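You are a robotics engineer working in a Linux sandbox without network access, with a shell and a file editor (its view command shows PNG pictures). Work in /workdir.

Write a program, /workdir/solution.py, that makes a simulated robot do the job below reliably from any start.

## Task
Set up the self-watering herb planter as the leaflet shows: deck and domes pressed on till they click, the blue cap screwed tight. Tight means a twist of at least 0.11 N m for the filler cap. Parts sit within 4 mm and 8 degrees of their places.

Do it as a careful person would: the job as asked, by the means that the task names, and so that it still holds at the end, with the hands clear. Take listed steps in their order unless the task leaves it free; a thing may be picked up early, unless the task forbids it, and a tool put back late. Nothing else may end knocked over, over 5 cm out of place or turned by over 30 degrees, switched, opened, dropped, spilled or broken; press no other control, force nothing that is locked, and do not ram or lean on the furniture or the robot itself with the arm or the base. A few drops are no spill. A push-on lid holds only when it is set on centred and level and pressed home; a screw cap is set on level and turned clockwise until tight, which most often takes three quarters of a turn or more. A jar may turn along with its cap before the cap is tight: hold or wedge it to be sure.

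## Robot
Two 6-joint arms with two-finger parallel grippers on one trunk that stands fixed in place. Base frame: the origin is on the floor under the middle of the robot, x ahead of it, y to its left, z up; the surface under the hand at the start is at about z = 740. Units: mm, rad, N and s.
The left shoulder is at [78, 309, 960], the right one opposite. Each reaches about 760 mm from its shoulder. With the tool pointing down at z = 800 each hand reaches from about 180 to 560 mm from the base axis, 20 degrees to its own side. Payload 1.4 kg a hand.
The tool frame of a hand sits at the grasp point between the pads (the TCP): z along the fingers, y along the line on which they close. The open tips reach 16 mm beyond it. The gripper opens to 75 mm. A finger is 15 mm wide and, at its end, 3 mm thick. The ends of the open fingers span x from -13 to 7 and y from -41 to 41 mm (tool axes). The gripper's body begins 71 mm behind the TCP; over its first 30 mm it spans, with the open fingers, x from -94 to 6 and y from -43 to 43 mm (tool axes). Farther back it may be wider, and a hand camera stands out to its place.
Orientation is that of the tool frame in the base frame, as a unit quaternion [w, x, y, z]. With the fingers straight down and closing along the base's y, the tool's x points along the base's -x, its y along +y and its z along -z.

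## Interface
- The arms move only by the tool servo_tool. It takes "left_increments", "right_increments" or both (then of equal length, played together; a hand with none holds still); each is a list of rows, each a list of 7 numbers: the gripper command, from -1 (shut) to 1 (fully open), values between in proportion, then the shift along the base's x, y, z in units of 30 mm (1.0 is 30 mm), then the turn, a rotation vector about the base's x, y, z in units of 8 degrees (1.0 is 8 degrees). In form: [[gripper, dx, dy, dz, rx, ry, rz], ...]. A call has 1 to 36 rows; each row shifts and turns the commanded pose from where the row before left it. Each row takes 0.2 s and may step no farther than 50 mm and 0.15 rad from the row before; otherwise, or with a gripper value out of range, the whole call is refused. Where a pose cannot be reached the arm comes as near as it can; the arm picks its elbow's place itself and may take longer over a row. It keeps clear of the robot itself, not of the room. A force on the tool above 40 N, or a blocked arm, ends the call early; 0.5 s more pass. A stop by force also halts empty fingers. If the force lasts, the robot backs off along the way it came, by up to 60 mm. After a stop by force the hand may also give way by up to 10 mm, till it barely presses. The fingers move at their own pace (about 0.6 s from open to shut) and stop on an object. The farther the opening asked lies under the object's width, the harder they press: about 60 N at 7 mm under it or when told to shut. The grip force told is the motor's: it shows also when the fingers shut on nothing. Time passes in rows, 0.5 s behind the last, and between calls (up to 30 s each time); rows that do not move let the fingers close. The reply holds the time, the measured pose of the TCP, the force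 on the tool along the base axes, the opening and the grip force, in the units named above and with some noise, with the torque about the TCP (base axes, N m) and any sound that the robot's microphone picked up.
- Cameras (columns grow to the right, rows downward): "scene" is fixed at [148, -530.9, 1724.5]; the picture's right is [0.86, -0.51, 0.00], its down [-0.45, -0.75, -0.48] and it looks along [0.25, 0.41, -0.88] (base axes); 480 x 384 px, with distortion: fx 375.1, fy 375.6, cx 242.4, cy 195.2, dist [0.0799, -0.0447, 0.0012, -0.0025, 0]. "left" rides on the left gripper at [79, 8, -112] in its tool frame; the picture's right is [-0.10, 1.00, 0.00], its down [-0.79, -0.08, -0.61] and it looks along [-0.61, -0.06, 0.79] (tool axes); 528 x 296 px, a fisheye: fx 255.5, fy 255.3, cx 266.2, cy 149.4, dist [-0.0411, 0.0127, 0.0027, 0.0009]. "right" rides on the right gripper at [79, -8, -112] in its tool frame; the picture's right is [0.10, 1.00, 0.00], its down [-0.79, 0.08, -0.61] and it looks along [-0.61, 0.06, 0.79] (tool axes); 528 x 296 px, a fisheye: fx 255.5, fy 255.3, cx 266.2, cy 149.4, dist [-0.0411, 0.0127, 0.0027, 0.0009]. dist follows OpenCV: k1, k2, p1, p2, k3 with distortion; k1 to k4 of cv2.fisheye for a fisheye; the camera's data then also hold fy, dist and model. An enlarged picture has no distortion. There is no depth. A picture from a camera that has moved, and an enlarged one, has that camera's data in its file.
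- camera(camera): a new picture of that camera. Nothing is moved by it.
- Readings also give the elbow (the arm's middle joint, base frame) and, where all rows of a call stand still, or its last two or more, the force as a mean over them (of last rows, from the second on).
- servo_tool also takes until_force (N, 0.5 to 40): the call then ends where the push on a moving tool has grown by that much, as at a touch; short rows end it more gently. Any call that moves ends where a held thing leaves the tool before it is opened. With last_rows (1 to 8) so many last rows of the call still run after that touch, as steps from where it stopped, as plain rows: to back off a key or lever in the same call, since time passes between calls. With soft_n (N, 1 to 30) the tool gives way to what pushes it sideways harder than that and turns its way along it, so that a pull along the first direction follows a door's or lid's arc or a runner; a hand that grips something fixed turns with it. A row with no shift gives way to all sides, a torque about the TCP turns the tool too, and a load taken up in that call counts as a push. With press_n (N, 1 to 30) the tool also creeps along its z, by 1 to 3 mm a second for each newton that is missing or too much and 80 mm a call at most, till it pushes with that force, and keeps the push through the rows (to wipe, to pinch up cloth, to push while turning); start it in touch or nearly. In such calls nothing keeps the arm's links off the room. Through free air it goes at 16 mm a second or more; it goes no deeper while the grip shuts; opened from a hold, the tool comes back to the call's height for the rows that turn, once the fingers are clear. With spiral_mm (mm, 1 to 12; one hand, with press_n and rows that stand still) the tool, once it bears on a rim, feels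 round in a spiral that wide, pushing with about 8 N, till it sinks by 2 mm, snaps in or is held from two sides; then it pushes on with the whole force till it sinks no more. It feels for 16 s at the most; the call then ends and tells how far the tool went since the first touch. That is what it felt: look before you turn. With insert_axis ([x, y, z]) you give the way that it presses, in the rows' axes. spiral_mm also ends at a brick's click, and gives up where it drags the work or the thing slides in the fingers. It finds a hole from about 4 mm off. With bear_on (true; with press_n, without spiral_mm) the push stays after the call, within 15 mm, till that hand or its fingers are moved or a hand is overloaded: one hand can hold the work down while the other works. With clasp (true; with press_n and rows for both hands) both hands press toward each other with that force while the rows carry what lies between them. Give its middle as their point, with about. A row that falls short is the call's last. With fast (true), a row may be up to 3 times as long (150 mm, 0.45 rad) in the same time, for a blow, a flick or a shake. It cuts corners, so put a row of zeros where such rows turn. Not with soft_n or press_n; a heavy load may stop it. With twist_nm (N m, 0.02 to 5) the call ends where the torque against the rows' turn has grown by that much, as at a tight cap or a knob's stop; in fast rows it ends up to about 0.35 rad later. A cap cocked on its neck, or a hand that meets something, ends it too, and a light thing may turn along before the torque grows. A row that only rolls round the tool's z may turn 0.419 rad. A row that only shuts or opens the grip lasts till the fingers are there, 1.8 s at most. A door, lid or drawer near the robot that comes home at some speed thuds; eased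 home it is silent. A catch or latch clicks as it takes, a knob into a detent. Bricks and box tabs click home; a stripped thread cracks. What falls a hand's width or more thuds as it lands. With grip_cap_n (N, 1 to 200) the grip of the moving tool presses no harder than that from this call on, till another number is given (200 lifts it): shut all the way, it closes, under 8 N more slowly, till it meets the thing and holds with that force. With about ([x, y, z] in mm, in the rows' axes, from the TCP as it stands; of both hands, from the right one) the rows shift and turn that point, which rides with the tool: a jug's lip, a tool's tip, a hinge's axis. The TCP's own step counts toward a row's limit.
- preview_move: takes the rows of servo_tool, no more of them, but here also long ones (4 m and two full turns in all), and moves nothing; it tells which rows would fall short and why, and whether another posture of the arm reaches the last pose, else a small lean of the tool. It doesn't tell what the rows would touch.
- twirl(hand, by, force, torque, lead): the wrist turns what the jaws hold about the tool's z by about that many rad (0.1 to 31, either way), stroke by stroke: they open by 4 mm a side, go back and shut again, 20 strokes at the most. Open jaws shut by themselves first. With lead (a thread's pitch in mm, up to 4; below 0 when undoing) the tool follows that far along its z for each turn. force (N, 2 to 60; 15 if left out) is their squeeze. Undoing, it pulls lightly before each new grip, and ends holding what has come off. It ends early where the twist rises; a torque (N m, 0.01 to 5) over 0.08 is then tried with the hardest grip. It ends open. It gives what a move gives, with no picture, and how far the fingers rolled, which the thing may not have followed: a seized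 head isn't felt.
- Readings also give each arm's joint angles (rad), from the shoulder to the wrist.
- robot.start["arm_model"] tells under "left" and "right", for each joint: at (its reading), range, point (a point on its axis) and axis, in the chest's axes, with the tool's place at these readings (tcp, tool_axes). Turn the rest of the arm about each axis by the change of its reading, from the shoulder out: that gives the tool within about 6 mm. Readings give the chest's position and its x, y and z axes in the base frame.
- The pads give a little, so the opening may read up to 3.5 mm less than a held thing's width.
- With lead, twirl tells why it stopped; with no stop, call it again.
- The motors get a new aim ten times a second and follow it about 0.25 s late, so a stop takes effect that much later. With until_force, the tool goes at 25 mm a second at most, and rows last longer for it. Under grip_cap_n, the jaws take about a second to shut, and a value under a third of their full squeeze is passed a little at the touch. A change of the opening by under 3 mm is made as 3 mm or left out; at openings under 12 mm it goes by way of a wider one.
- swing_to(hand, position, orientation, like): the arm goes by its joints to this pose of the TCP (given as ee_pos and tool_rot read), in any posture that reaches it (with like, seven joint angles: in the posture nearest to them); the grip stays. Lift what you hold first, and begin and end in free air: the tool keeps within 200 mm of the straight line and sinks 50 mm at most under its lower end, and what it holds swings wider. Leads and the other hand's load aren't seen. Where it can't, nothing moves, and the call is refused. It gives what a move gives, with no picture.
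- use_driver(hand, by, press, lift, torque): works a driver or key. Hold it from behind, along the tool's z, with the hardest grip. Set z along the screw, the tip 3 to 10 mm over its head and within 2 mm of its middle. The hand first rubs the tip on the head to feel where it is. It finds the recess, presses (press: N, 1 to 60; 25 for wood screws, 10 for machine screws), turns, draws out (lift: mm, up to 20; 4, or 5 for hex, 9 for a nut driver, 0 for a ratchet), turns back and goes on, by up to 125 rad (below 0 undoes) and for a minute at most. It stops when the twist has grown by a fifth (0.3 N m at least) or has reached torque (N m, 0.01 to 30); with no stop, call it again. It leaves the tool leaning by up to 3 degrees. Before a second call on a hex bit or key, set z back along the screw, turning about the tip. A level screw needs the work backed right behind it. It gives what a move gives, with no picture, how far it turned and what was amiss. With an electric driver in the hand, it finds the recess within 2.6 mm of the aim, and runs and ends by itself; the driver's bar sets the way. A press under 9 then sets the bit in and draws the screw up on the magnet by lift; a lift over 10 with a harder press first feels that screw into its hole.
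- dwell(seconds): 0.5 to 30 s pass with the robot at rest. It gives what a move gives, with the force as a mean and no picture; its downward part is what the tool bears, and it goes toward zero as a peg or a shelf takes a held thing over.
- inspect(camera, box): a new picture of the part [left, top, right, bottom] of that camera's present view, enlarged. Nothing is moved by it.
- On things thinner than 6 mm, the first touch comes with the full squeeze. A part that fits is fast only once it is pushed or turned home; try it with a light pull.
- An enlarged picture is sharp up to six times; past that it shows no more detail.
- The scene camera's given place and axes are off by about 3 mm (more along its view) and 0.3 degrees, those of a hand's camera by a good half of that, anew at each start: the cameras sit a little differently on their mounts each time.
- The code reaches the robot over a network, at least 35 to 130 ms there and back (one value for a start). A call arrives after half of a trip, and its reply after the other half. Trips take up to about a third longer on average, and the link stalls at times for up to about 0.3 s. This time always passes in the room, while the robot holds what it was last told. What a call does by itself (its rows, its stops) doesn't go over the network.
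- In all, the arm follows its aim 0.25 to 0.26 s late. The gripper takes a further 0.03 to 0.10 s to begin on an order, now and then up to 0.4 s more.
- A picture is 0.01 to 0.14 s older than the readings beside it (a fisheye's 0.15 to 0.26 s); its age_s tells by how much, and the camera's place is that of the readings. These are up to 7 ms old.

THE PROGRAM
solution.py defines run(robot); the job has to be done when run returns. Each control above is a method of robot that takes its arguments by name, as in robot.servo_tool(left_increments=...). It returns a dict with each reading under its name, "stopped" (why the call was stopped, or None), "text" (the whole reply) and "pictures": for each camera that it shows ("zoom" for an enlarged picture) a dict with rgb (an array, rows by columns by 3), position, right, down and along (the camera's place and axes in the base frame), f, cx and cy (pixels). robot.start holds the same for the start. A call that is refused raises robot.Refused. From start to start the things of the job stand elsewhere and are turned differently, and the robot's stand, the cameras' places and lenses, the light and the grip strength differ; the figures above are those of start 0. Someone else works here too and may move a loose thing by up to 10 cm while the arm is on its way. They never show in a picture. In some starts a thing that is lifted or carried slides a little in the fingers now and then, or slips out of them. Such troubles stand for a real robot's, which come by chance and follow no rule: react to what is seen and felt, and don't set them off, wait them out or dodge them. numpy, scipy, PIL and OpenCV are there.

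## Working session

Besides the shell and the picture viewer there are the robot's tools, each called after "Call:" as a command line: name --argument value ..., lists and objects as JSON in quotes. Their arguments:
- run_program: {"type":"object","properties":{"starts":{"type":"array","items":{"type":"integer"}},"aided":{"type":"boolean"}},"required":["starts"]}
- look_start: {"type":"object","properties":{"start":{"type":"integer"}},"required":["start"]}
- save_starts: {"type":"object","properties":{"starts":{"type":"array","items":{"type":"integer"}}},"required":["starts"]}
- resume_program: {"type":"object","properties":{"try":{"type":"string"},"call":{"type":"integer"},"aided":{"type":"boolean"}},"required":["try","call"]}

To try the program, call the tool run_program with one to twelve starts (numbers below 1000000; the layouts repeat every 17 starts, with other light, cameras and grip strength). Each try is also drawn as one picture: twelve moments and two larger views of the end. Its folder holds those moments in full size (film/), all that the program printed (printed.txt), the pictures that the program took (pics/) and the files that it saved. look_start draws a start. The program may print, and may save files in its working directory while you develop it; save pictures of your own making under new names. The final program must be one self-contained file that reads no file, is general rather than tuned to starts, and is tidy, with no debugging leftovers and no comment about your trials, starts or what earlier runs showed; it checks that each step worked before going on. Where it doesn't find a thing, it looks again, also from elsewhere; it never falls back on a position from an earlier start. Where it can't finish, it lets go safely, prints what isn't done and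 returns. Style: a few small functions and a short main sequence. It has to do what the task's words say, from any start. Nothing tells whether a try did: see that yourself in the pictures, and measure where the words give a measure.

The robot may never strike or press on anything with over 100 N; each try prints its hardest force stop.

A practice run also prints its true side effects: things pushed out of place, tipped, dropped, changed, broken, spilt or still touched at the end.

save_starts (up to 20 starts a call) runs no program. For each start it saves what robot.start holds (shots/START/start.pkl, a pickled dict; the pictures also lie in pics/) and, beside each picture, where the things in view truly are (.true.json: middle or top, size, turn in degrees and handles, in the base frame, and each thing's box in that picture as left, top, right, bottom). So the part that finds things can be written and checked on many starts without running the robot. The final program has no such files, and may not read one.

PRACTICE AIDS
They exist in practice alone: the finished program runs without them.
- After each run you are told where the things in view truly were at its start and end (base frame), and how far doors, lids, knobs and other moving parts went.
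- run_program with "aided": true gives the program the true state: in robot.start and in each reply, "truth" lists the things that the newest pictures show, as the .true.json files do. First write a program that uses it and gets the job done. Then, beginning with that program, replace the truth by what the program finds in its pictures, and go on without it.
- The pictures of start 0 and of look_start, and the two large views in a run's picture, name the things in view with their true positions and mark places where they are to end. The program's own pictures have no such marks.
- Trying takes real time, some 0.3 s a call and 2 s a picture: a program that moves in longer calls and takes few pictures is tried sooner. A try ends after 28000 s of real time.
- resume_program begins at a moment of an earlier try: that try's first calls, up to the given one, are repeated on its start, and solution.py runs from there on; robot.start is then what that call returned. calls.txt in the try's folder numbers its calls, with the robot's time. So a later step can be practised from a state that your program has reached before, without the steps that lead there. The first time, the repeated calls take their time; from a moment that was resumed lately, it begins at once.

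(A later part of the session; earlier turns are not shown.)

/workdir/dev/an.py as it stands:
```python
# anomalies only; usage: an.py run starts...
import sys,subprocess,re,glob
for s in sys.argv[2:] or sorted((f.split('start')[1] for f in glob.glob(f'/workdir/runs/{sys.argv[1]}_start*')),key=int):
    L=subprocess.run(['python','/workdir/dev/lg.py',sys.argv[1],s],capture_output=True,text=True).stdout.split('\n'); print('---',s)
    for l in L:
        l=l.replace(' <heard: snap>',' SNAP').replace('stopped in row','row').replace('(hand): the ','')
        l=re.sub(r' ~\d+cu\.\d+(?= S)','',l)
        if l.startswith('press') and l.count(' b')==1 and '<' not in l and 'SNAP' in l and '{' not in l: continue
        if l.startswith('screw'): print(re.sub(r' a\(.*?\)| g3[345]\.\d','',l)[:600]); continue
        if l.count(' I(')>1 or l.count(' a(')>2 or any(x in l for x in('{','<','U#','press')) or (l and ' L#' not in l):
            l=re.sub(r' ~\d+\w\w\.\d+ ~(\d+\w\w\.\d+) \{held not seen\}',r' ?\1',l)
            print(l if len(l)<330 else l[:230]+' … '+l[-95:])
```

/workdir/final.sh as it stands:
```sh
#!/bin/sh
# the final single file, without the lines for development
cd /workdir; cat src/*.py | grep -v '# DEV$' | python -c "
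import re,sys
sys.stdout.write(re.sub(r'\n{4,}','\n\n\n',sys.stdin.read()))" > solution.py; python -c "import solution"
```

Call:
run_program --starts '[113,114,115,116,117,125,126,127,129,141,155,156]'

```text
start 113: the program ran to its end; ended at 1375 s after 804 calls; force stops 0; side effects: none; picture: runs/027_start113/film.png
truly, at the start (base frame, mm): planter trough middle [515.0, 41.0, 772.0], turned -94.0 degrees; clay wick middle [440.0, -362.0, 760.0], turned -179.0 degrees; plant cup middle [738.0, 410.0, 761.0], turned 62.0 degrees; peat pellet middle [318.0, 373.0, 763.0], turned -133.0 degrees; basil marker middle [624.0, -306.0, 770.0], turned -91.0 degrees; clay wick middle [282.0, -136.0, 760.0], turned 171.0 degrees; plant cup middle [562.0, 270.0, 761.0], turned 87.0 degrees; peat pellet middle [347.0, 313.0, 763.0], turned -26.0 degrees; thyme marker middle [626.0, -166.0, 770.0], turned -91.0 degrees; clay wick middle [612.0, -79.0, 760.0], turned 110.0 degrees; plant cup middle [552.0, 542.0, 761.0], turned 172.0 degrees; peat pellet middle [429.0, 255.0, 763.0], turned 70.0 degrees; mint marker middle [625.0, -236.0, 770.0], turned -91.0 degrees; level float middle [536.0, -198.0, 781.0], turned -96.0 degrees; planter deck middle [349.0, 66.0, 757.0], turned -93.0 degrees; seed dome middle [451.0, 359.0, 762.0], turned -169.0 degrees
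truly, at the end (base frame, mm): planter trough middle [513.0, 40.0, 772.0], turned -95.0 degrees; plant cup middle [524.0, 69.0, 804.0], turned 28.0 degrees; peat pellet middle [524.0, 69.0, 810.0], turned 174.0 degrees; basil marker middle [478.0, 143.0, 832.0], turned -96.0 degrees; plant cup middle [530.0, 140.0, 804.0], turned 72.0 degrees; peat pellet middle [519.0, 0.0, 810.0], turned -49.0 degrees; thyme marker middle [472.0, 74.0, 832.0], turned -95.0 degrees; plant cup middle [518.0, -1.0, 804.0], turned 107.0 degrees; peat pellet middle [530.0, 140.0, 810.0], turned 55.0 degrees; mint marker middle [467.0, 5.0, 832.0], turned -95.0 degrees; level float middle [477.0, -66.0, 787.0], turned -81.0 degrees; planter deck middle [513.0, 40.0, 815.0], turned -95.0 degrees; seed dome middle [530.0, 140.0, 836.0], turned 166.0 degrees; seed dome middle [518.0, -1.0, 836.0], turned 67.0 degrees; seed dome middle [524.0, 69.0, 836.0], turned -37.0 degrees; filler cap middle [526.0, -71.0, 819.0], turned 86.0 degrees

start 114: the program ran to its end; ended at 1536 s after 879 calls; force stops 0; side effects: none; picture: runs/027_start114/film.png
truly, at the start (base frame, mm): planter trough middle [506.0, 76.0, 772.0], turned -90.0 degrees; clay wick middle [570.0, -361.0, 760.0], turned -135.0 degrees; plant cup middle [365.0, 571.0, 761.0], turned 90.0 degrees; peat pellet middle [558.0, 365.0, 763.0], turned 87.0 degrees; basil marker middle [631.0, -219.0, 770.0], turned -84.0 degrees; clay wick middle [297.0, -251.0, 760.0], turned -26.0 degrees; plant cup middle [636.0, 294.0, 761.0], turned -16.0 degrees; peat pellet middle [448.0, 328.0, 763.0], turned -41.0 degrees; thyme marker middle [617.0, -80.0, 770.0], turned -84.0 degrees; clay wick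 middle [292.0, -306.0, 760.0], turned -138.0 degrees; plant cup middle [373.0, 287.0, 761.0], turned -22.0 degrees; peat pellet middle [564.0, 304.0, 763.0], turned 32.0 degrees; mint marker middle [624.0, -150.0, 770.0], turned -84.0 degrees; level float middle [438.0, -185.0, 781.0], turned -127.0 degrees; planter deck middle [351.0, 36.0, 757.0], turned -90.0 degrees; seed dome middle [363.0, 388.0, 762.0], turned -156.0 degrees
truly, at the end (base frame, mm): planter trough middle [505.0, 75.0, 772.0], turned -91.0 degrees; plant cup middle [512.0, 36.0, 804.0], turned 31.0 degrees; peat pellet middle [513.0, 37.0, 810.0], turned 53.0 degrees; basil marker middle [463.0, 176.0, 832.0], turned -91.0 degrees; plant cup middle [515.0, 175.0, 804.0], turned -54.0 degrees; peat pellet middle [515.0, 105.0, 810.0], turned -79.0 degrees; thyme marker middle [462.0, 106.0, 832.0], turned -91.0 degrees; plant cup middle [514.0, 105.0, 804.0], turned -55.0 degrees; peat pellet middle [516.0, 175.0, 810.0], turned -10.0 degrees; mint marker middle [461.0, 37.0, 832.0], turned -91.0 degrees; level float middle [475.0, -35.0, 787.0], turned -117.0 degrees; planter deck middle [505.0, 75.0, 815.0], turned -91.0 degrees; seed dome middle [515.0, 175.0, 836.0], turned 173.0 degrees; seed dome middle [512.0, 36.0, 836.0], turned -1.0 degrees; seed dome middle [514.0, 105.0, 836.0], turned -161.0 degrees; filler cap middle [525.0, -35.0, 819.0], turned -17.0 degrees

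start 115: the program ran to its end; ended at 1434 s after 845 calls; force stops 0; side effects: none; picture: runs/027_start115/film.png
truly, at the start (base frame, mm): planter trough middle [515.0, 38.0, 772.0], turned -91.0 degrees; clay wick middle [691.0, -222.0, 760.0], turned 113.0 degrees; plant cup middle [438.0, 362.0, 761.0], turned -73.0 degrees; peat pellet middle [419.0, 453.0, 763.0], turned 77.0 degrees; basil marker middle [541.0, -319.0, 770.0], turned -107.0 degrees; clay wick middle [427.0, -180.0, 760.0], turned 121.0 degrees; plant cup middle [363.0, 344.0, 761.0], turned 2.0 degrees; peat pellet middle [711.0, 423.0, 763.0], turned 100.0 degrees; thyme marker middle [582.0, -185.0, 770.0], turned -107.0 degrees; clay wick middle [464.0, -135.0, 760.0], turned 129.0 degrees; plant cup middle [338.0, 521.0, 761.0], turned 17.0 degrees; peat pellet middle [573.0, 237.0, 763.0], turned 82.0 degrees; mint marker middle [562.0, -252.0, 770.0], turned -107.0 degrees; level float middle [480.0, -195.0, 781.0], turned -56.0 degrees; planter deck middle [355.0, 64.0, 757.0], turned -99.0 degrees; seed dome middle [520.0, 392.0, 762.0], turned -77.0 degrees
truly, at the end (base frame, mm): planter trough middle [514.0, 37.0, 772.0], turned -91.0 degrees; plant cup middle [525.0, 137.0, 804.0], turned -94.0 degrees; peat pellet middle [523.0, 67.0, 810.0], turned 28.0 degrees; basil marker middle [472.0, 139.0, 832.0], turned -92.0 degrees; plant cup middle [523.0, 67.0, 804.0], turned -39.0 degrees; peat pellet middle [521.0, -3.0, 810.0], turned 49.0 degrees; thyme marker middle [470.0, 68.0, 832.0], turned -90.0 degrees; plant cup middle [521.0, -3.0, 804.0], turned -54.0 degrees; peat pellet middle [524.0, 137.0, 810.0], turned 19.0 degrees;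 mint marker middle [469.0, -2.0, 832.0], turned -91.0 degrees; level float middle [484.0, -72.0, 787.0], turned -38.0 degrees; planter deck middle [514.0, 37.0, 815.0], turned -91.0 degrees; seed dome middle [523.0, 67.0, 836.0], turned -138.0 degrees; seed dome middle [525.0, 137.0, 836.0], turned -79.0 degrees; seed dome middle [521.0, -3.0, 836.0], turned -98.0 degrees; filler cap middle [533.0, -73.0, 819.0], turned -94.0 degrees

start 116: the program ran to its end; ended at 1706 s after 975 calls; force stops 0; side effects: none; picture: runs/027_start116/film.png
truly, at the start (base frame, mm): planter trough middle [549.0, -69.0, 772.0], turned -81.0 degrees; clay wick middle [548.0, -249.0, 760.0], turned -10.0 degrees; plant cup middle [309.0, 202.0, 761.0], turned 121.0 degrees; peat pellet middle [423.0, 211.0, 763.0], turned -163.0 degrees; basil marker middle [522.0, -450.0, 770.0], turned -87.0 degrees; clay wick middle [429.0, -371.0, 760.0], turned 124.0 degrees; plant cup middle [387.0, 454.0, 761.0], turned -93.0 degrees; peat pellet middle [633.0, 298.0, 763.0], turned -164.0 degrees; thyme marker middle [514.0, -310.0, 770.0], turned -87.0 degrees; clay wick middle [280.0, -131.0, 760.0], turned 124.0 degrees; plant cup middle [516.0, 353.0, 761.0], turned 11.0 degrees; peat pellet middle [363.0, 305.0, 763.0], turned 48.0 degrees; mint marker middle [518.0, -380.0, 770.0], turned -87.0 degrees; level float middle [458.0, -320.0, 781.0], turned -110.0 degrees; planter deck middle [373.0, -43.0, 757.0], turned -93.0 degrees; seed dome middle [496.0, 254.0, 762.0], turned 173.0 degrees
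truly, at the end (base frame, mm): planter trough middle [549.0, -69.0, 772.0], turned -82.0 degrees; plant cup middle [543.0, 31.0, 804.0], turned 119.0 degrees; peat pellet middle [553.0, -39.0, 810.0], turned 161.0 degrees; basil marker middle [491.0, 23.0, 832.0], turned -82.0 degrees; plant cup middle [563.0, -107.0, 804.0], turned -176.0 degrees; peat pellet middle [543.0, 32.0, 810.0], turned 163.0 degrees; thyme marker middle [501.0, -45.0, 832.0], turned -81.0 degrees; plant cup middle [553.0, -38.0, 804.0], turned 10.0 degrees; peat pellet middle [563.0, -106.0, 810.0], turned -20.0 degrees; mint marker middle [511.0, -115.0, 832.0], turned -81.0 degrees; level float middle [537.0, -182.0, 787.0], turned -91.0 degrees; planter deck middle [549.0, -69.0, 815.0], turned -82.0 degrees; seed dome middle [563.0, -107.0, 836.0], turned 80.0 degrees; seed dome middle [553.0, -38.0, 836.0], turned -98.0 degrees; seed dome middle [543.0, 31.0, 836.0], turned 141.0 degrees; filler cap middle [586.0, -175.0, 819.0], turned 47.0 degrees

start 117: the program ran to its end; ended at 1423 s after 854 calls; force stops 0; side effects: none; picture: runs/027_start117/film.png
truly, at the start (base frame, mm): planter trough middle [510.0, -74.0, 772.0], turned -90.0 degrees; clay wick middle [407.0, -419.0, 760.0], turned 17.0 degrees; plant cup middle [418.0, 221.0, 761.0], turned 172.0 degrees; peat pellet middle [572.0, 311.0, 763.0], turned -93.0 degrees; basil marker middle [573.0, -419.0, 770.0], turned -73.0 degrees; clay wick middle [656.0, -403.0, 760.0], turned 175.0 degrees; plant cup middle [590.0, 133.0, 761.0], turned -41.0 degrees; peat pellet middle [615.0, -41.0, 763.0], turned -178.0 degrees; thyme marker middle [533.0, -285.0, 770.0], turned -73.0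 degrees; clay wick middle [482.0, -378.0, 760.0], turned -176.0 degrees; plant cup middle [340.0, 386.0, 761.0], turned 140.0 degrees; peat pellet middle [478.0, 146.0, 763.0], turned 159.0 degrees; mint marker middle [553.0, -352.0, 770.0], turned -73.0 degrees; level float middle [438.0, -287.0, 781.0], turned -106.0 degrees; planter deck middle [342.0, 6.0, 757.0], turned -93.0 degrees; seed dome middle [417.0, 337.0, 762.0], turned -87.0 degrees
truly, at the end (base frame, mm): planter trough middle [510.0, -74.0, 772.0], turned -90.0 degrees; plant cup middle [518.0, -45.0, 804.0], turned 153.0 degrees; basil marker middle [465.0, 26.0, 832.0], turned -90.0 degrees; peat pellet middle [518.0, -114.0, 810.0], turned 164.0 degrees; thyme marker middle [466.0, -44.0, 832.0], turned -90.0 degrees; plant cup middle [518.0, -114.0, 804.0], turned 56.0 degrees; mint marker middle [466.0, -114.0, 832.0], turned -89.0 degrees; level float middle [482.0, -184.0, 787.0], turned -85.0 degrees; planter deck middle [510.0, -74.0, 815.0], turned -90.0 degrees; seed dome middle [518.0, -45.0, 836.0], turned -137.0 degrees; seed dome middle [518.0, -114.0, 836.0], turned 125.0 degrees; seed dome middle [518.0, 26.0, 836.0], turned -178.0 degrees; filler cap middle [532.0, -184.0, 819.0], turned 170.0 degrees; wick holder middle [369.0, -318.0, 748.0], turned -90.0 degrees; marker holder middle [551.0, -351.0, 750.0], turned -73.0 degrees

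start 125: the program ran to its end; ended at 1502 s after 902 calls; force stops 0; side effects: none; picture: runs/027_start125/film.png
truly, at the start (base frame, mm): planter trough middle [554.0, 61.0, 772.0], turned -93.0 degrees; clay wick middle [417.0, -242.0, 760.0], turned -153.0 degrees; plant cup middle [594.0, 564.0, 761.0], turned 9.0 degrees; peat pellet middle [474.0, 321.0, 763.0], turned 101.0 degrees; basil marker middle [570.0, -311.0, 770.0], turned -71.0 degrees; clay wick middle [309.0, -181.0, 760.0], turned -140.0 degrees; plant cup middle [315.0, 279.0, 761.0], turned 175.0 degrees; peat pellet middle [509.0, 260.0, 763.0], turned -67.0 degrees; thyme marker middle [525.0, -179.0, 770.0], turned -71.0 degrees; clay wick middle [575.0, -396.0, 760.0], turned -156.0 degrees; plant cup middle [381.0, 472.0, 761.0], turned -160.0 degrees; peat pellet middle [406.0, 263.0, 763.0], turned -11.0 degrees; mint marker middle [547.0, -245.0, 770.0], turned -71.0 degrees; level float middle [433.0, -150.0, 781.0], turned -113.0 degrees; planter deck middle [352.0, 47.0, 757.0], turned -90.0 degrees; seed dome middle [610.0, 288.0, 762.0], turned 171.0 degrees
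truly, at the end (base frame, mm): planter trough middle [551.0, 60.0, 772.0], turned -94.0 degrees; plant cup middle [556.0, 19.0, 804.0], turned -46.0 degrees; peat pellet middle [562.0, 90.0, 810.0], turned 78.0 degrees; basil marker middle [515.0, 163.0, 832.0], turned -95.0 degrees; plant cup middle [567.0, 159.0, 804.0], turned -169.0 degrees; peat pellet middle [567.0, 159.0, 810.0], turned -40.0 degrees; thyme marker middle [509.0, 94.0, 832.0], turned -95.0 degrees; plant cup middle [562.0, 90.0, 804.0], turned 146.0 degrees; peat pellet middle [557.0, 19.0, 810.0], turned -25.0 degrees; mint marker middle [504.0, 24.0, 832.0], turned -94.0 degrees; level float middle [516.0, -47.0, 787.0], turned -97.0 degrees; planter deck middle [551.0, 60.0, 815.0], turned -94.0 degrees; seed dome middle [567.0, 159.0, 836.0], turned 157.0 degrees; seed dome middle [556.0, 19.0, 836.0], turned 49.0 degrees; seed dome middle [562.0, 90.0, 836.0], turned -112.0 degrees; filler cap middle [564.0, -51.0, 819.0], turned -151.0 degrees

start 126: the program ran to its end; ended at 1343 s after 799 calls; force stops 0; side effects: none; picture: runs/027_start126/film.png
truly, at the start (base frame, mm): planter trough middle [548.0, 6.0, 772.0], turned -105.0 degrees; clay wick middle [275.0, -91.0, 760.0], turned -168.0 degrees; plant cup middle [398.0, 209.0, 761.0], turned 60.0 degrees; peat pellet middle [472.0, 409.0, 763.0], turned 150.0 degrees; basil marker middle [686.0, -375.0, 770.0], turned -84.0 degrees; clay wick middle [402.0, -381.0, 760.0], turned 2.0 degrees; plant cup middle [323.0, 380.0, 761.0], turned -4.0 degrees; peat pellet middle [352.0, 309.0, 763.0], turned -173.0 degrees; thyme marker middle [670.0, -236.0, 770.0], turned -84.0 degrees; clay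 wick middle [539.0, -442.0, 760.0], turned -158.0 degrees; plant cup middle [431.0, 477.0, 761.0], turned -10.0 degrees; peat pellet middle [357.0, 502.0, 763.0], turned 75.0 degrees; mint marker middle [678.0, -306.0, 770.0], turned -84.0 degrees; level float middle [499.0, -188.0, 781.0], turned -101.0 degrees; planter deck middle [361.0, -31.0, 757.0], turned -89.0 degrees; seed dome middle [547.0, 231.0, 762.0], turned 106.0 degrees
truly, at the end (base frame, mm): planter trough middle [547.0, 6.0, 772.0], turned -106.0 degrees; plant cup middle [582.0, 99.0, 804.0], turned 54.0 degrees; peat pellet middle [564.0, 32.0, 810.0], turned 113.0 degrees; basil marker middle [532.0, 113.0, 832.0], turned -106.0 degrees; plant cup middle [563.0, 32.0, 804.0], turned -70.0 degrees; peat pellet middle [582.0, 99.0, 810.0], turned 150.0 degrees; thyme marker middle [513.0, 47.0, 832.0], turned -107.0 degrees; plant cup middle [544.0, -35.0, 804.0], turned -82.0 degrees; peat pellet middle [545.0, -35.0, 810.0], turned -9.0 degrees; mint marker middle [494.0, -20.0, 832.0], turned -106.0 degrees; level float middle [490.0, -93.0, 787.0], turned -86.0 degrees; planter deck middle [547.0, 6.0, 815.0], turned -106.0 degrees; seed dome middle [582.0, 99.0, 836.0], turned 110.0 degrees; seed dome middle [544.0, -35.0, 836.0], turned 168.0 degrees; seed dome middle [563.0, 32.0, 836.0], turned 24.0 degrees; filler cap middle [538.0, -106.0, 819.0], turned 148.0 degrees

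start 127: the program ran to its end; ended at 1516 s after 908 calls; force stops 0; side effects: none; picture: runs/027_start127/film.png
truly, at the start (base frame, mm): planter trough middle [536.0, -45.0, 772.0], turned -83.0 degrees; clay wick middle [425.0, -203.0, 760.0], turned -99.0 degrees; plant cup middle [588.0, 170.0, 761.0], turned -87.0 degrees; peat pellet middle [344.0, 220.0, 763.0], turned 163.0 degrees; basil marker middle [525.0, -464.0, 770.0], turned -91.0 degrees; clay wick middle [421.0, -429.0, 760.0], turned -3.0 degrees; plant cup middle [452.0, 330.0, 761.0], turned 113.0 degrees; peat pellet middle [373.0, 318.0, 763.0], turned 177.0 degrees; thyme marker middle [529.0, -324.0, 770.0], turned -91.0 degrees; clay wick middle [713.0, -375.0, 760.0], turned 84.0 degrees; plant cup middle [369.0, 385.0, 761.0], turned 29.0 degrees; peat pellet middle [431.0, 225.0, 763.0], turned -2.0 degrees; mint marker middle [527.0, -394.0, 770.0], turned -91.0 degrees; level float middle [505.0, -256.0, 781.0], turned -90.0 degrees; planter deck middle [344.0, -21.0, 757.0], turned -86.0 degrees; seed dome middle [657.0, 445.0, 762.0], turned -129.0 degrees
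truly, at the end (base frame, mm): planter trough middle [533.0, -46.0, 772.0], turned -85.0 degrees; plant cup middle [532.0, 54.0, 804.0], turned -101.0 degrees; peat pellet middle [533.0, 54.0, 810.0], turned 142.0 degrees; basil marker middle [480.0, 50.0, 832.0], turned -86.0 degrees; plant cup middle [538.0, -16.0, 804.0], turned 61.0 degrees; peat pellet middle [545.0, -85.0, 810.0], turned 143.0 degrees; thyme marker middle [486.0, -20.0, 832.0], turned -85.0 degrees; plant cup middle [545.0, -85.0, 804.0], turned -75.0 degrees; peat pellet middle [538.0, -16.0, 810.0], turned -45.0 degrees; mint marker middle [493.0, -90.0, 832.0], turned -85.0 degrees; level float middle [515.0, -158.0, 787.0], turned -75.0 degrees; planter deck middle [533.0, -46.0, 815.0], turned -85.0 degrees; seed dome middle [545.0, -85.0, 836.0], turned 158.0 degrees; seed dome middle [538.0, -16.0, 836.0], turned 83.0 degrees; seed dome middle [532.0, 54.0, 836.0], turned -14.0 degrees; filler cap middle [565.0, -154.0, 819.0], turned -167.0 degrees

start 129: the program ran to its end; ended at 1406 s after 855 calls; force stops 0; side effects: none; picture: runs/027_start129/film.png
truly, at the start (base frame, mm): planter trough middle [524.0, 52.0, 772.0], turned -90.0 degrees; clay wick middle [424.0, -253.0, 760.0], turned -9.0 degrees; plant cup middle [484.0, 286.0, 761.0], turned -81.0 degrees; peat pellet middle [627.0, 10.0, 763.0], turned 174.0 degrees; basil marker middle [524.0, -299.0, 770.0], turned -90.0 degrees; clay wick middle [590.0, -200.0, 760.0], turned 38.0 degrees; plant cup middle [365.0, 305.0, 761.0], turned -74.0 degrees; peat pellet middle [623.0, 105.0, 763.0], turned 72.0 degrees; thyme marker middle [523.0, -159.0, 770.0], turned -90.0 degrees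; clay wick middle [572.0, -328.0, 760.0], turned -149.0 degrees; plant cup middle [554.0, 488.0, 761.0], turned -86.0 degrees; peat pellet middle [352.0, 388.0, 763.0], turned -14.0 degrees; mint marker middle [523.0, -229.0, 770.0], turned -90.0 degrees; level float middle [440.0, -187.0, 781.0], turned -93.0 degrees; planter deck middle [370.0, 72.0, 757.0], turned 86.0 degrees; seed dome middle [629.0, 297.0, 762.0], turned 171.0 degrees
truly, at the end (base frame, mm): planter trough middle [522.0, 51.0, 772.0], turned -91.0 degrees; plant cup middle [532.0, 151.0, 804.0], turned -96.0 degrees; peat pellet middle [531.0, 11.0, 810.0], turned -176.0 degrees; basil marker middle [480.0, 151.0, 832.0], turned -91.0 degrees; plant cup middle [531.0, 81.0, 804.0], turned -89.0 degrees; peat pellet middle [532.0, 151.0, 810.0], turned 58.0 degrees; thyme marker middle [479.0, 82.0, 832.0], turned -92.0 degrees; plant cup middle [530.0, 11.0, 804.0], turned -153.0 degrees; peat pellet middle [531.0, 80.0, 810.0], turned -48.0 degrees; mint marker middle [478.0, 12.0, 832.0], turned -90.0 degrees; level float middle [494.0, -59.0, 787.0], turned -76.0 degrees; planter deck middle [522.0, 51.0, 815.0], turned -91.0 degrees; seed dome middle [532.0, 151.0, 836.0], turned 148.0 degrees; seed dome middle [531.0, 81.0, 836.0], turned -73.0 degrees; seed dome middle [530.0, 11.0, 836.0], turned -62.0 degrees; filler cap middle [543.0, -59.0, 819.0], turned -146.0 degrees

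start 141: the program ran to its end; ended at 1501 s after 826 calls; force stops 0; side effects: none; picture: runs/027_start141/film.png
truly, at the start (base frame, mm): planter trough middle [572.0, -6.0, 772.0], turned -98.0 degrees; clay wick middle [689.0, -443.0, 760.0], turned 131.0 degrees; plant cup middle [308.0, 403.0, 761.0], turned -70.0 degrees; peat pellet middle [617.0, 429.0, 763.0], turned 0.0 degrees; basil marker middle [575.0, -353.0, 770.0], turned -94.0 degrees; clay wick middle [417.0, -219.0, 760.0], turned -70.0 degrees; plant cup middle [534.0, 469.0, 761.0], turned -40.0 degrees; peat pellet middle [352.0, 245.0, 763.0], turned 31.0 degrees; thyme marker middle [585.0, -214.0, 770.0], turned -94.0 degrees; clay wick middle [452.0, -3.0, 760.0], turned 157.0 degrees; plant cup middle [458.0, 198.0, 761.0], turned 162.0 degrees; peat pellet middle [468.0, 293.0, 763.0], turned 133.0 degrees; mint marker middle [580.0, -284.0, 770.0], turned -94.0 degrees; level float middle [454.0, -145.0, 781.0], turned -70.0 degrees; planter deck middle [347.0, -21.0, 757.0], turned -96.0 degrees; seed dome middle [549.0, 223.0, 762.0], turned -2.0 degrees
truly, at the end (base frame, mm): planter trough middle [571.0, -6.0, 772.0], turned -98.0 degrees; plant cup middle [574.0, -47.0, 804.0], turned -148.0 degrees; peat pellet middle [574.0, -47.0, 810.0], turned -50.0 degrees; basil marker middle [543.0, 98.0, 832.0], turned -98.0 degrees; plant cup middle [584.0, 22.0, 804.0], turned -109.0 degrees; peat pellet middle [584.0, 23.0, 810.0], turned -9.0 degrees; thyme marker middle [533.0, 30.0, 832.0], turned -99.0 degrees; plant cup middle [594.0, 91.0, 804.0], turned 152.0 degrees; peat pellet middle [594.0, 91.0, 810.0], turned 114.0 degrees;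 mint marker middle [522.0, -39.0, 832.0], turned -98.0 degrees; level float middle [527.0, -111.0, 787.0], turned -70.0 degrees; planter deck middle [571.0, -6.0, 815.0], turned -98.0 degrees; seed dome middle [594.0, 91.0, 836.0], turned -1.0 degrees; seed dome middle [574.0, -47.0, 836.0], turned -16.0 degrees; seed dome middle [584.0, 22.0, 836.0], turned -15.0 degrees; filler cap middle [577.0, -118.0, 819.0], turned -35.0 degrees

start 155: the program ran to its end; ended at 1481 s after 837 calls; force stops 0; side effects: none; picture: runs/027_start155/film.png
truly, at the start (base frame, mm): planter trough middle [548.0, 124.0, 772.0], turned 87.0 degrees; clay wick middle [479.0, -257.0, 760.0], turned 121.0 degrees; plant cup middle [484.0, 482.0, 761.0], turned -152.0 degrees; peat pellet middle [527.0, 385.0, 763.0], turned -93.0 degrees; basil marker middle [567.0, -225.0, 770.0], turned -84.0 degrees; clay wick middle [544.0, -325.0, 760.0], turned 133.0 degrees; plant cup middle [572.0, 662.0, 761.0], turned 76.0 degrees; peat pellet middle [617.0, 328.0, 763.0], turned 151.0 degrees; thyme marker middle [552.0, -86.0, 770.0], turned -84.0 degrees; clay wick middle [288.0, -262.0, 760.0], turned 15.0 degrees; plant cup middle [382.0, 662.0, 761.0], turned 104.0 degrees; peat pellet middle [636.0, 563.0, 763.0], turned -49.0 degrees; mint marker middle [559.0, -155.0, 770.0], turned -84.0 degrees; level float middle [457.0, -74.0, 781.0], turned -70.0 degrees; planter deck middle [352.0, 128.0, 757.0], turned -94.0 degrees; seed dome middle [304.0, 515.0, 762.0], turned -33.0 degrees
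truly, at the end (base frame, mm): planter trough middle [548.0, 124.0, 772.0], turned 87.0 degrees; plant cup middle [536.0, 25.0, 804.0], turned 157.0 degrees; peat pellet middle [538.0, 94.0, 810.0], turned -122.0 degrees; basil marker middle [587.0, 22.0, 832.0], turned -93.0 degrees; plant cup middle [539.0, 93.0, 804.0], turned 12.0 degrees; peat pellet middle [536.0, 25.0, 810.0], turned 135.0 degrees; thyme marker middle [591.0, 91.0, 832.0], turned -92.0 degrees; plant cup middle [542.0, 163.0, 804.0], turned 30.0 degrees; peat pellet middle [542.0, 163.0, 810.0], turned -90.0 degrees; mint marker middle [594.0, 162.0, 832.0], turned -93.0 degrees; level float middle [581.0, 233.0, 787.0], turned -32.0 degrees; planter deck middle [548.0, 124.0, 815.0], turned 87.0 degrees; seed dome middle [542.0, 163.0, 836.0], turned -96.0 degrees; seed dome middle [539.0, 93.0, 836.0], turned 94.0 degrees; seed dome middle [536.0, 25.0, 836.0], turned -178.0 degrees; filler cap middle [531.0, 234.0, 819.0], turned -6.0 degrees

start 156: the program ran to its end; ended at 1482 s after 839 calls; force stops 0; side effects: none; picture: runs/027_start156/film.png
truly, at the start (base frame, mm): planter trough middle [521.0, 26.0, 772.0], turned 86.0 degrees; clay wick middle [422.0, -161.0, 760.0], turned -103.0 degrees; plant cup middle [657.0, 268.0, 761.0], turned -19.0 degrees; peat pellet middle [348.0, 468.0, 763.0], turned -45.0 degrees; basil marker middle [574.0, -352.0, 770.0], turned -82.0 degrees; clay wick middle [511.0, -152.0, 760.0], turned -88.0 degrees; plant cup middle [417.0, 258.0, 761.0], turned -152.0 degrees; peat pellet middle [732.0, 499.0, 763.0], turned -38.0 degrees; thyme marker middle [555.0, -213.0, 770.0], turned -82.0 degrees; clay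 wick middle [269.0, -199.0, 760.0], turned 131.0 degrees; plant cup middle [626.0, 385.0, 761.0], turned 91.0 degrees; peat pellet middle [281.0, 333.0, 763.0], turned 122.0 degrees; mint marker middle [564.0, -282.0, 770.0], turned -82.0 degrees; level float middle [431.0, -234.0, 781.0], turned -100.0 degrees; planter deck middle [362.0, 52.0, 757.0], turned -89.0 degrees; seed dome middle [528.0, 291.0, 762.0], turned -165.0 degrees
truly, at the end (base frame, mm): planter trough middle [521.0, 26.0, 772.0], turned 86.0 degrees; plant cup middle [512.0, -3.0, 804.0], turned -41.0 degrees; peat pellet middle [517.0, 67.0, 810.0], turned -109.0 degrees; basil marker middle [559.0, -76.0, 832.0], turned -94.0 degrees; plant cup middle [506.0, -74.0, 804.0], turned 174.0 degrees; peat pellet middle [506.0, -73.0, 810.0], turned -95.0 degrees; thyme marker middle [563.0, -7.0, 832.0], turned -95.0 degrees; plant cup middle [517.0, 67.0, 804.0], turned 49.0 degrees; peat pellet middle [513.0, -4.0, 810.0], turned 26.0 degrees; mint marker middle [568.0, 63.0, 832.0], turned -95.0 degrees; level float middle [556.0, 134.0, 787.0], turned -30.0 degrees; planter deck middle [521.0, 26.0, 815.0], turned 86.0 degrees; seed dome middle [512.0, -3.0, 836.0], turned 158.0 degrees; seed dome middle [517.0, 67.0, 836.0], turned -168.0 degrees; seed dome middle [506.0, -74.0, 836.0], turned 76.0 degrees; filler cap middle [507.0, 137.0, 819.0], turned 147.0 degrees
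```

```bash
cd /workdir && ./final.sh && python dev/an.py 027 | sed -E 's/^(screw\S+ \S+).*(( \S+){9})$/\1 … \2/' | cut -c1-330; grep -h firm runs/027*/log.txt | tr '\n' ' '; cat runs/027_*/printed.txt | head -5; for s in 117 127 125; do grep -A400 '== screw' runs/027_start$s/log.txt | grep stroke | awk '{printf "%s ", $6}'; echo; done
```

```text
--- 113
screw@524,-74,818 R28 …  80/0.06/3.6 80/0.09/2.9 80/0.07/2.1 79/0.21/1.8 78/0.3/0.6 79/0.26/1.4 {firm 15.9} 80/0.09/1.7
--- 114
float@440,-180,740 R20 w6 >479,-25,746 c1.2 a(0,-2,-2) g4.8 h#31(0,0,-1,0,0,0) O(2,-3,30,1) I(2,1,17,2) D(0,2,-3,2) L#35(1,0,-1,0) {stock behind dome 1.9 63.5}
cup@372,292,740 L20 w40 >515,114,784 c1.57 ~66cu.05 {find cup [372. 292. 740.]} ~67cu.05 {found cup [328.7 326.1 741.8] 0.76}
cap@348,-352,740 R28 w35 >527,-24,817 c2.2 a(6,-1,0) a(5,2,0) a(6,0,0) g33.6 h#218(0,0,1,0,-1,0) O(1,-6,10,0) I(1,0,-1,2) S(1,0,0,0) L#224(2,1,-1,1)
screw@529,-26,817 R41 …  80/0.05/2.9 79/0.1/2.2 78/0.34/1.6 78/0.25/1.6 78/0.26/1.4 78/0.25/1.4 {firm 16.1} 77/0.48/1.6
--- 115
wick@397,126,753 L20 w10 >521,141,746 c1.47 a(-5,-2,-2) a(3,3,0) g8.8 h#12(0,0,0,0,0,0) O(-1,0,18,0) I(4,0,12,1) R(5,0,13,1) O(1,3,18,0) I(-1,-1,13,2) R(7,-2,13,1) O(0,0,18,0) I(1,0,11,1) R(1,0,2,1) D(0,1,-2,1) L#20(1,0,-1,0)
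deck@352,69,741 L10 w20.8 >513,42,798 c1.35 ~48de.22 {find deck [351.5  68.7 740.8]} {found deck [323.7 162.6 741.1] 0.3}
thyme@580,-180,748 R35 w36 >467,73,811 c1.92 a(2,-1,2) g35.0 h#178(-2,1,3,0,-3,0) O(2,4,21,1) I(1,3,12,0) R(0,-1,5,0) D(0,0,-2,1) S(6,1,-2,0) ~183th.56 O(2,-1,19,0) I(-2,-1,5,1) D(-3,-2,-3,2) S(-4,1,-2,2) O(-4,-1,13,14) I(3,2,9,13) D(1,0,-4,13) S(2,0,-2,13) L#192(0,0,2,1)
screw@533,-69,818 R35 …  79/0.11/3.7 80/0.09/3.2 79/0.14/2.5 79/0.23/1.7 79/0.23/1.7 79/0.21/1.7 {firm 15.9} 78/0.29/1.7
--- 116
deck@371,-49,740 R20 w20.8 >549,-78,799 c1.38 a(1,1,0) g20.7 <row 10 held thing the too> {DROPPED [373.5 -42.9 764.5]} {find deck [373.5 -42.9 764.5]} {found deck [368.8 -47.9 740. ] 0.35}
cup@524,348,740 L35 w40 >551,-49,783 c2.28 a(0,1,1) g38.8 h#62(0,1,1,0,0,0) O(3,6,37,0) I(1,1,24,1) D(18,0,19,3) ~65cu.22 ~65cu.23 ~65cu.35 ~65cu.22 O(-21,-4,42,33) I(-3,0,25,31) R(1,-1,24,1) ~67cu.19 ~67cu.31 ~68pl.57 O(-16,0,34, … (-1,-2,25,1) R(1,0,24,1) D(6,-1,30,5) ~71pl.55 O(1,1,39,1) I(-2,2,26,0) R(1,1,24,1) D(6,0,28,4)
cup@554,-42,824 L91 w40 >407,-29,765 c4.97 ~73cu.40 ~73cu.36 h#73(0,0,-7,0,12,0)
screw@586,-184,818 R41 …  60/-0.01/2.2 59/0.15/1.8 58/0.33/0.8 59/0.21/1.2 58/0.33/1.0 58/0.35/1.4 {firm 16.5} 58/0.34/2.3
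--- 117
float@424,-292,740 R10 w6 >470,-187,747 c1.04 a(3,0,-1) g5.0 h#33(-1,1,0,0,-2,0) O(2,-4,28,0) I(0,-1,12,1) D(0,-1,-3,1) L#37(-1,1,-1,0) {stock behind pellet 0.8 7.1}
pellet@342,-459,743 R-15 w32 >336,-456,740 c1.11 a(0,-1,-2) g30.2 h#56(1,0,-2,0,0,0) D(-1,0,4,0) L#57(0,0,2,1) {stock behind cap 3.3 5.2}
cap@604,-212,740 R20 w35 >519,-185,818 c8.02 {way -1.8} a(1,0,0) g34.2 {way -4.5} h#207(-2,1,-1,0,-1,0) O(2,-3,12,0) I(1,0,-1,1) S(1,0,0,0) L#213(2,0,-1,1)
screw@518,-185,819 R20 …  grew by the > 6/inf/-0.8 78/0.29/-0.4 {firm 18.6} 78/0.39/-0.4
--- 125
float@440,-152,740 R28 w6 >526,-49,748 c1.35 a(4,0,2) g5.1 h#38(-2,0,1,0,0,0) O(-2,-3,24,1) I(6,0,18,1) D(18,-1,16,3) ~41fl.57 O(-4,0,26,0) I(-1,-1,15,0) D(6,-1,12,1) O(-3,3,30,1) I(4,0,14,1) D(5,1,-3,1) L#46(2,0,-1,0)
deck@381,86,740 L20 w20.8 >561,60,800 c1.31 a(4,0,0) g20.7 {way -1.9} h#55(0,0,0,0,-1,0) O(-1,-3,28,2) N(-2,1,11,0) I(-2,-1,6,1) R(-3,-2,2,1) S(-1,-1,2,1) L#60(0,0,0,0)
dome@612,288,740 L28 w48 >571,160,814 c1.76 a(5,5,0) a(7,-1,2) a(-2,0,-1) g47.1 h#122(0,0,-1,1,0,0) O(2,2,26,0) N(1,-1,18,1) I(0,0,2,1) D(0,-1,0,1) S(1,-1,1,0) L#130(1,-1,2,0)
cap@736,-180,740 R52 w35 >576,-49,818 c4.32 ~207ca.52 a(-4,-4,10) ~208ca.45 a(5,-2,-1) ~209ca.46 a(3,-1,-1) g34.2 ~210ca.59 ~210ca.52 ~210ca.57 ~210ca.59 h#211(-1,1,0,-1,1,0) ~212ca.56 ~212ca.55 ~212ca.50 ~212ca.56 O(0,-1,14,1) I(2,1,2,0) R(3,1,2,1) ~214ca.49 ~214ca.56 S(4,2,3,1) ~217ca.30 L#217(-6,2,3,29)
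screw@575,-52,820 R47 …  60/0.03/3.0 60/0.02/2.5 59/0.13/1.6 60/0.06/1.5 60/0.05/1.4 60/0.07/1.3 {firm 17.3} 60/0.14/1.6
--- 126
dome@520,304,740 L35 w48 >568,28,815 c2.02 ~115do.19 {find dome [520. 304. 740.]} ~116do.05 {found dome [563.4 223.8 741.4] 0.44}
screw@542,-110,818 R35 …  80/0.01/2.9 79/0.18/2.0 78/0.29/1.4 78/0.33/0.8 78/0.34/1.2 78/0.34/1.1 {firm 15.7} 78/0.35/1.4
--- 127
deck@407,-22,740 R28 w20.8 >543,-47,798 c1.45 ~47de.24 {find deck [406.6 -22.1 740. ]} {found deck [333.8  15.3 740.7] 0.52}
screw@577,-155,819 R35 …  {firm 15.3} <row 22 held thing the too> 60/inf/-0.3
--- 129
float@428,-200,740 R20 w6 >488,-71,746 c1.18 a(0,-1,-1) g5.0 h#39(1,1,-2,0,0,0) O(2,-2,28,1) I(2,0,13,1) D(2,1,-6,1) L#43(1,0,-2,0) {stock behind pellet 2.1 36.8}
pellet@624,-16,740 R41 w32 >596,-300,740 c3.78 ~46pe.00 a(6,-1,1) ~47pe.00 a(1,-1,0) g30.2 h#48(2,1,1,0,0,0) D(3,0,1,1) L#49(5,0,2,0) {stock behind pellet 0.9 2.6}
deck@366,103,740 L20 w20.8 >519,39,798 c1.26 a(-2,-2,0) g20.8 {way -1.7} h#58(1,0,0,0,0,0) O(-2,4,25,1) N(-4,-2,10,0) I(-1,0,2,0) S(0,-1,3,0) L#63(0,0,0,0)
dome@568,372,740 L28 w48 >530,67,814 c1.72 a(2,-1,-1) g47.5 ~137do.35 h#138(3,1,8,-1,-1,0)
basil@508,-312,748 R28 w36 >474,-2,809 c2.87 a(2,0,1) g35.0 h#168(1,0,1,1,2,0) O(4,0,21,0) I(2,2,12,1) R(2,6,12,1) S(2,7,13,1) O(2,-2,20,0) I(0,0,6,1) D(0,0,-2,1) S(0,1,1,1) L#178(1,1,1,1)
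screw@538,-73,816 R28 …  {firm 15.5} <row 24 torque grew by the> 74/inf/1.3
--- 141
screw@572,-125,819 R35 …  80/0.03/3.4 80/0.08/2.7 79/0.21/2.1 78/0.33/1.3 78/0.33/1.3 79/0.31/1.5 {firm 16.1} 78/0.31/1.4
--- 155
deck@347,132,740 L0 w8 >372,172,740 c2.49 ~41de.23 {find deck [346.7 132.  740. ]} {found deck [399.2 138.8 740.3] 0.42}
screw@526,242,816 L20 …  {firm 15.8} <row 27 held thing the too> 88/inf/1.5
--- 156
deck@362,48,740 L-15 w8 >362,48,740 c4.01 a(2,-3,0) g7.8 {way -11.8} h#50(0,0,0,0,0,0) D(-2,1,1,1) L#51(-2,3,1,1)
screw@508,135,816 L20 …  {firm 15.2} <row 10 torque grew by the> 18/inf/-1.2
  firm 15.9   firm 16.1   firm 15.9   firm 16.5   firm 18.6   firm 17.3   firm 15.7   firm 15.3   firm 15.5   firm 16.1   firm 15.8   firm 15.2 -89.41 -89.84 -89.96 -90.01 -89.91 -90.06 -89.77 -90.06 -90.13 -90.03 -90.22 -90.2 -89.93 
-83.76 -83.78 -83.8 -83.71 -83.87 -83.72 -83.61 -83.75 -83.81 -83.69 -83.87 -83.79 -83.78 -83.83 -83.78 -83.99 -83.88 -83.89 -83.97 
-92.46 -92.23 -92.46 -92.69 -92.85 -92.84 -92.43 -92.58 -92.53 -92.11 -92.35 -92.45 -91.87 -91.78 -92.46 -92.86 
```

```bash
cd /workdir && python dev/lint.py && grep -n -E '^\s*#|  # ' solution.py | grep -v -e '-----' | cut -c1-150; sed -n 1,8p solution.py; grep -n -i -E 'trial|earlier|run [0-9]|start [0-9]|debug|print\(' solution.py; awk 'length>125 {print NR": "length}' solution.py
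```

```text
undefined []
unused []
unused attrs set()
239:# Cross sections of a finger: place along the tool's z, its back edge in x, its thickness.
256:# Each colour as ranges of log(red / green), log(blue / green) and log(green), all taken against the table's.
493:# In rad of the command: what friction and sag take, and the play that the readings do not show.
746:# The colour that each of the large things shows from above, and at what height.
873:# What stands out of each part: from height, to height, least and greatest radius.
1010:# Each thing as upright blocks that the hand has to keep off.
1040:# The robot keeps its hands off its own body, going by its readings.
1122:# Where the fingers may take a part: x, y, height of their tips, heading, and the part's width there.
1242:# Places to look from and to wait at, as Arm.around takes them.
1248:# How far a thing may lie from where it is thought to be: shifts and turns.
1448:# How far above its seat a part that is caught loosely at first begins to fit closely.
1450:# Where a part may be seen when it is in: how far beyond its seat (small ones look farther off), beside that, and above.
1453:# Where to aim, try by try: outward and sideways from the middle of a hole.
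1455:# The wrist gives way outward, so parts that would wedge at the far edge are set on the near one.
1703:# The cap's pitch, a twist well over what makes it tight, a squeeze that slips at about that twist, and a firmer one.
"""Sets up the self-watering herb planter in the order of its leaflet.

The hands' cameras first look over the table, which finds the parts and tells how far the arms' readings are off.
Every grasp and every fit is then steered by the hand's own camera, by matching outlines of the parts' known shapes.
Poses are 4 x 4 matrices; a part's origin is the middle of its underside. Units: mm, rad, N.
"""
import re
from contextlib import suppress
1904:        print(f"Not done: {', '.join(to_do)} ({trouble}).")
217: 133
1427: 128
1538: 132
```

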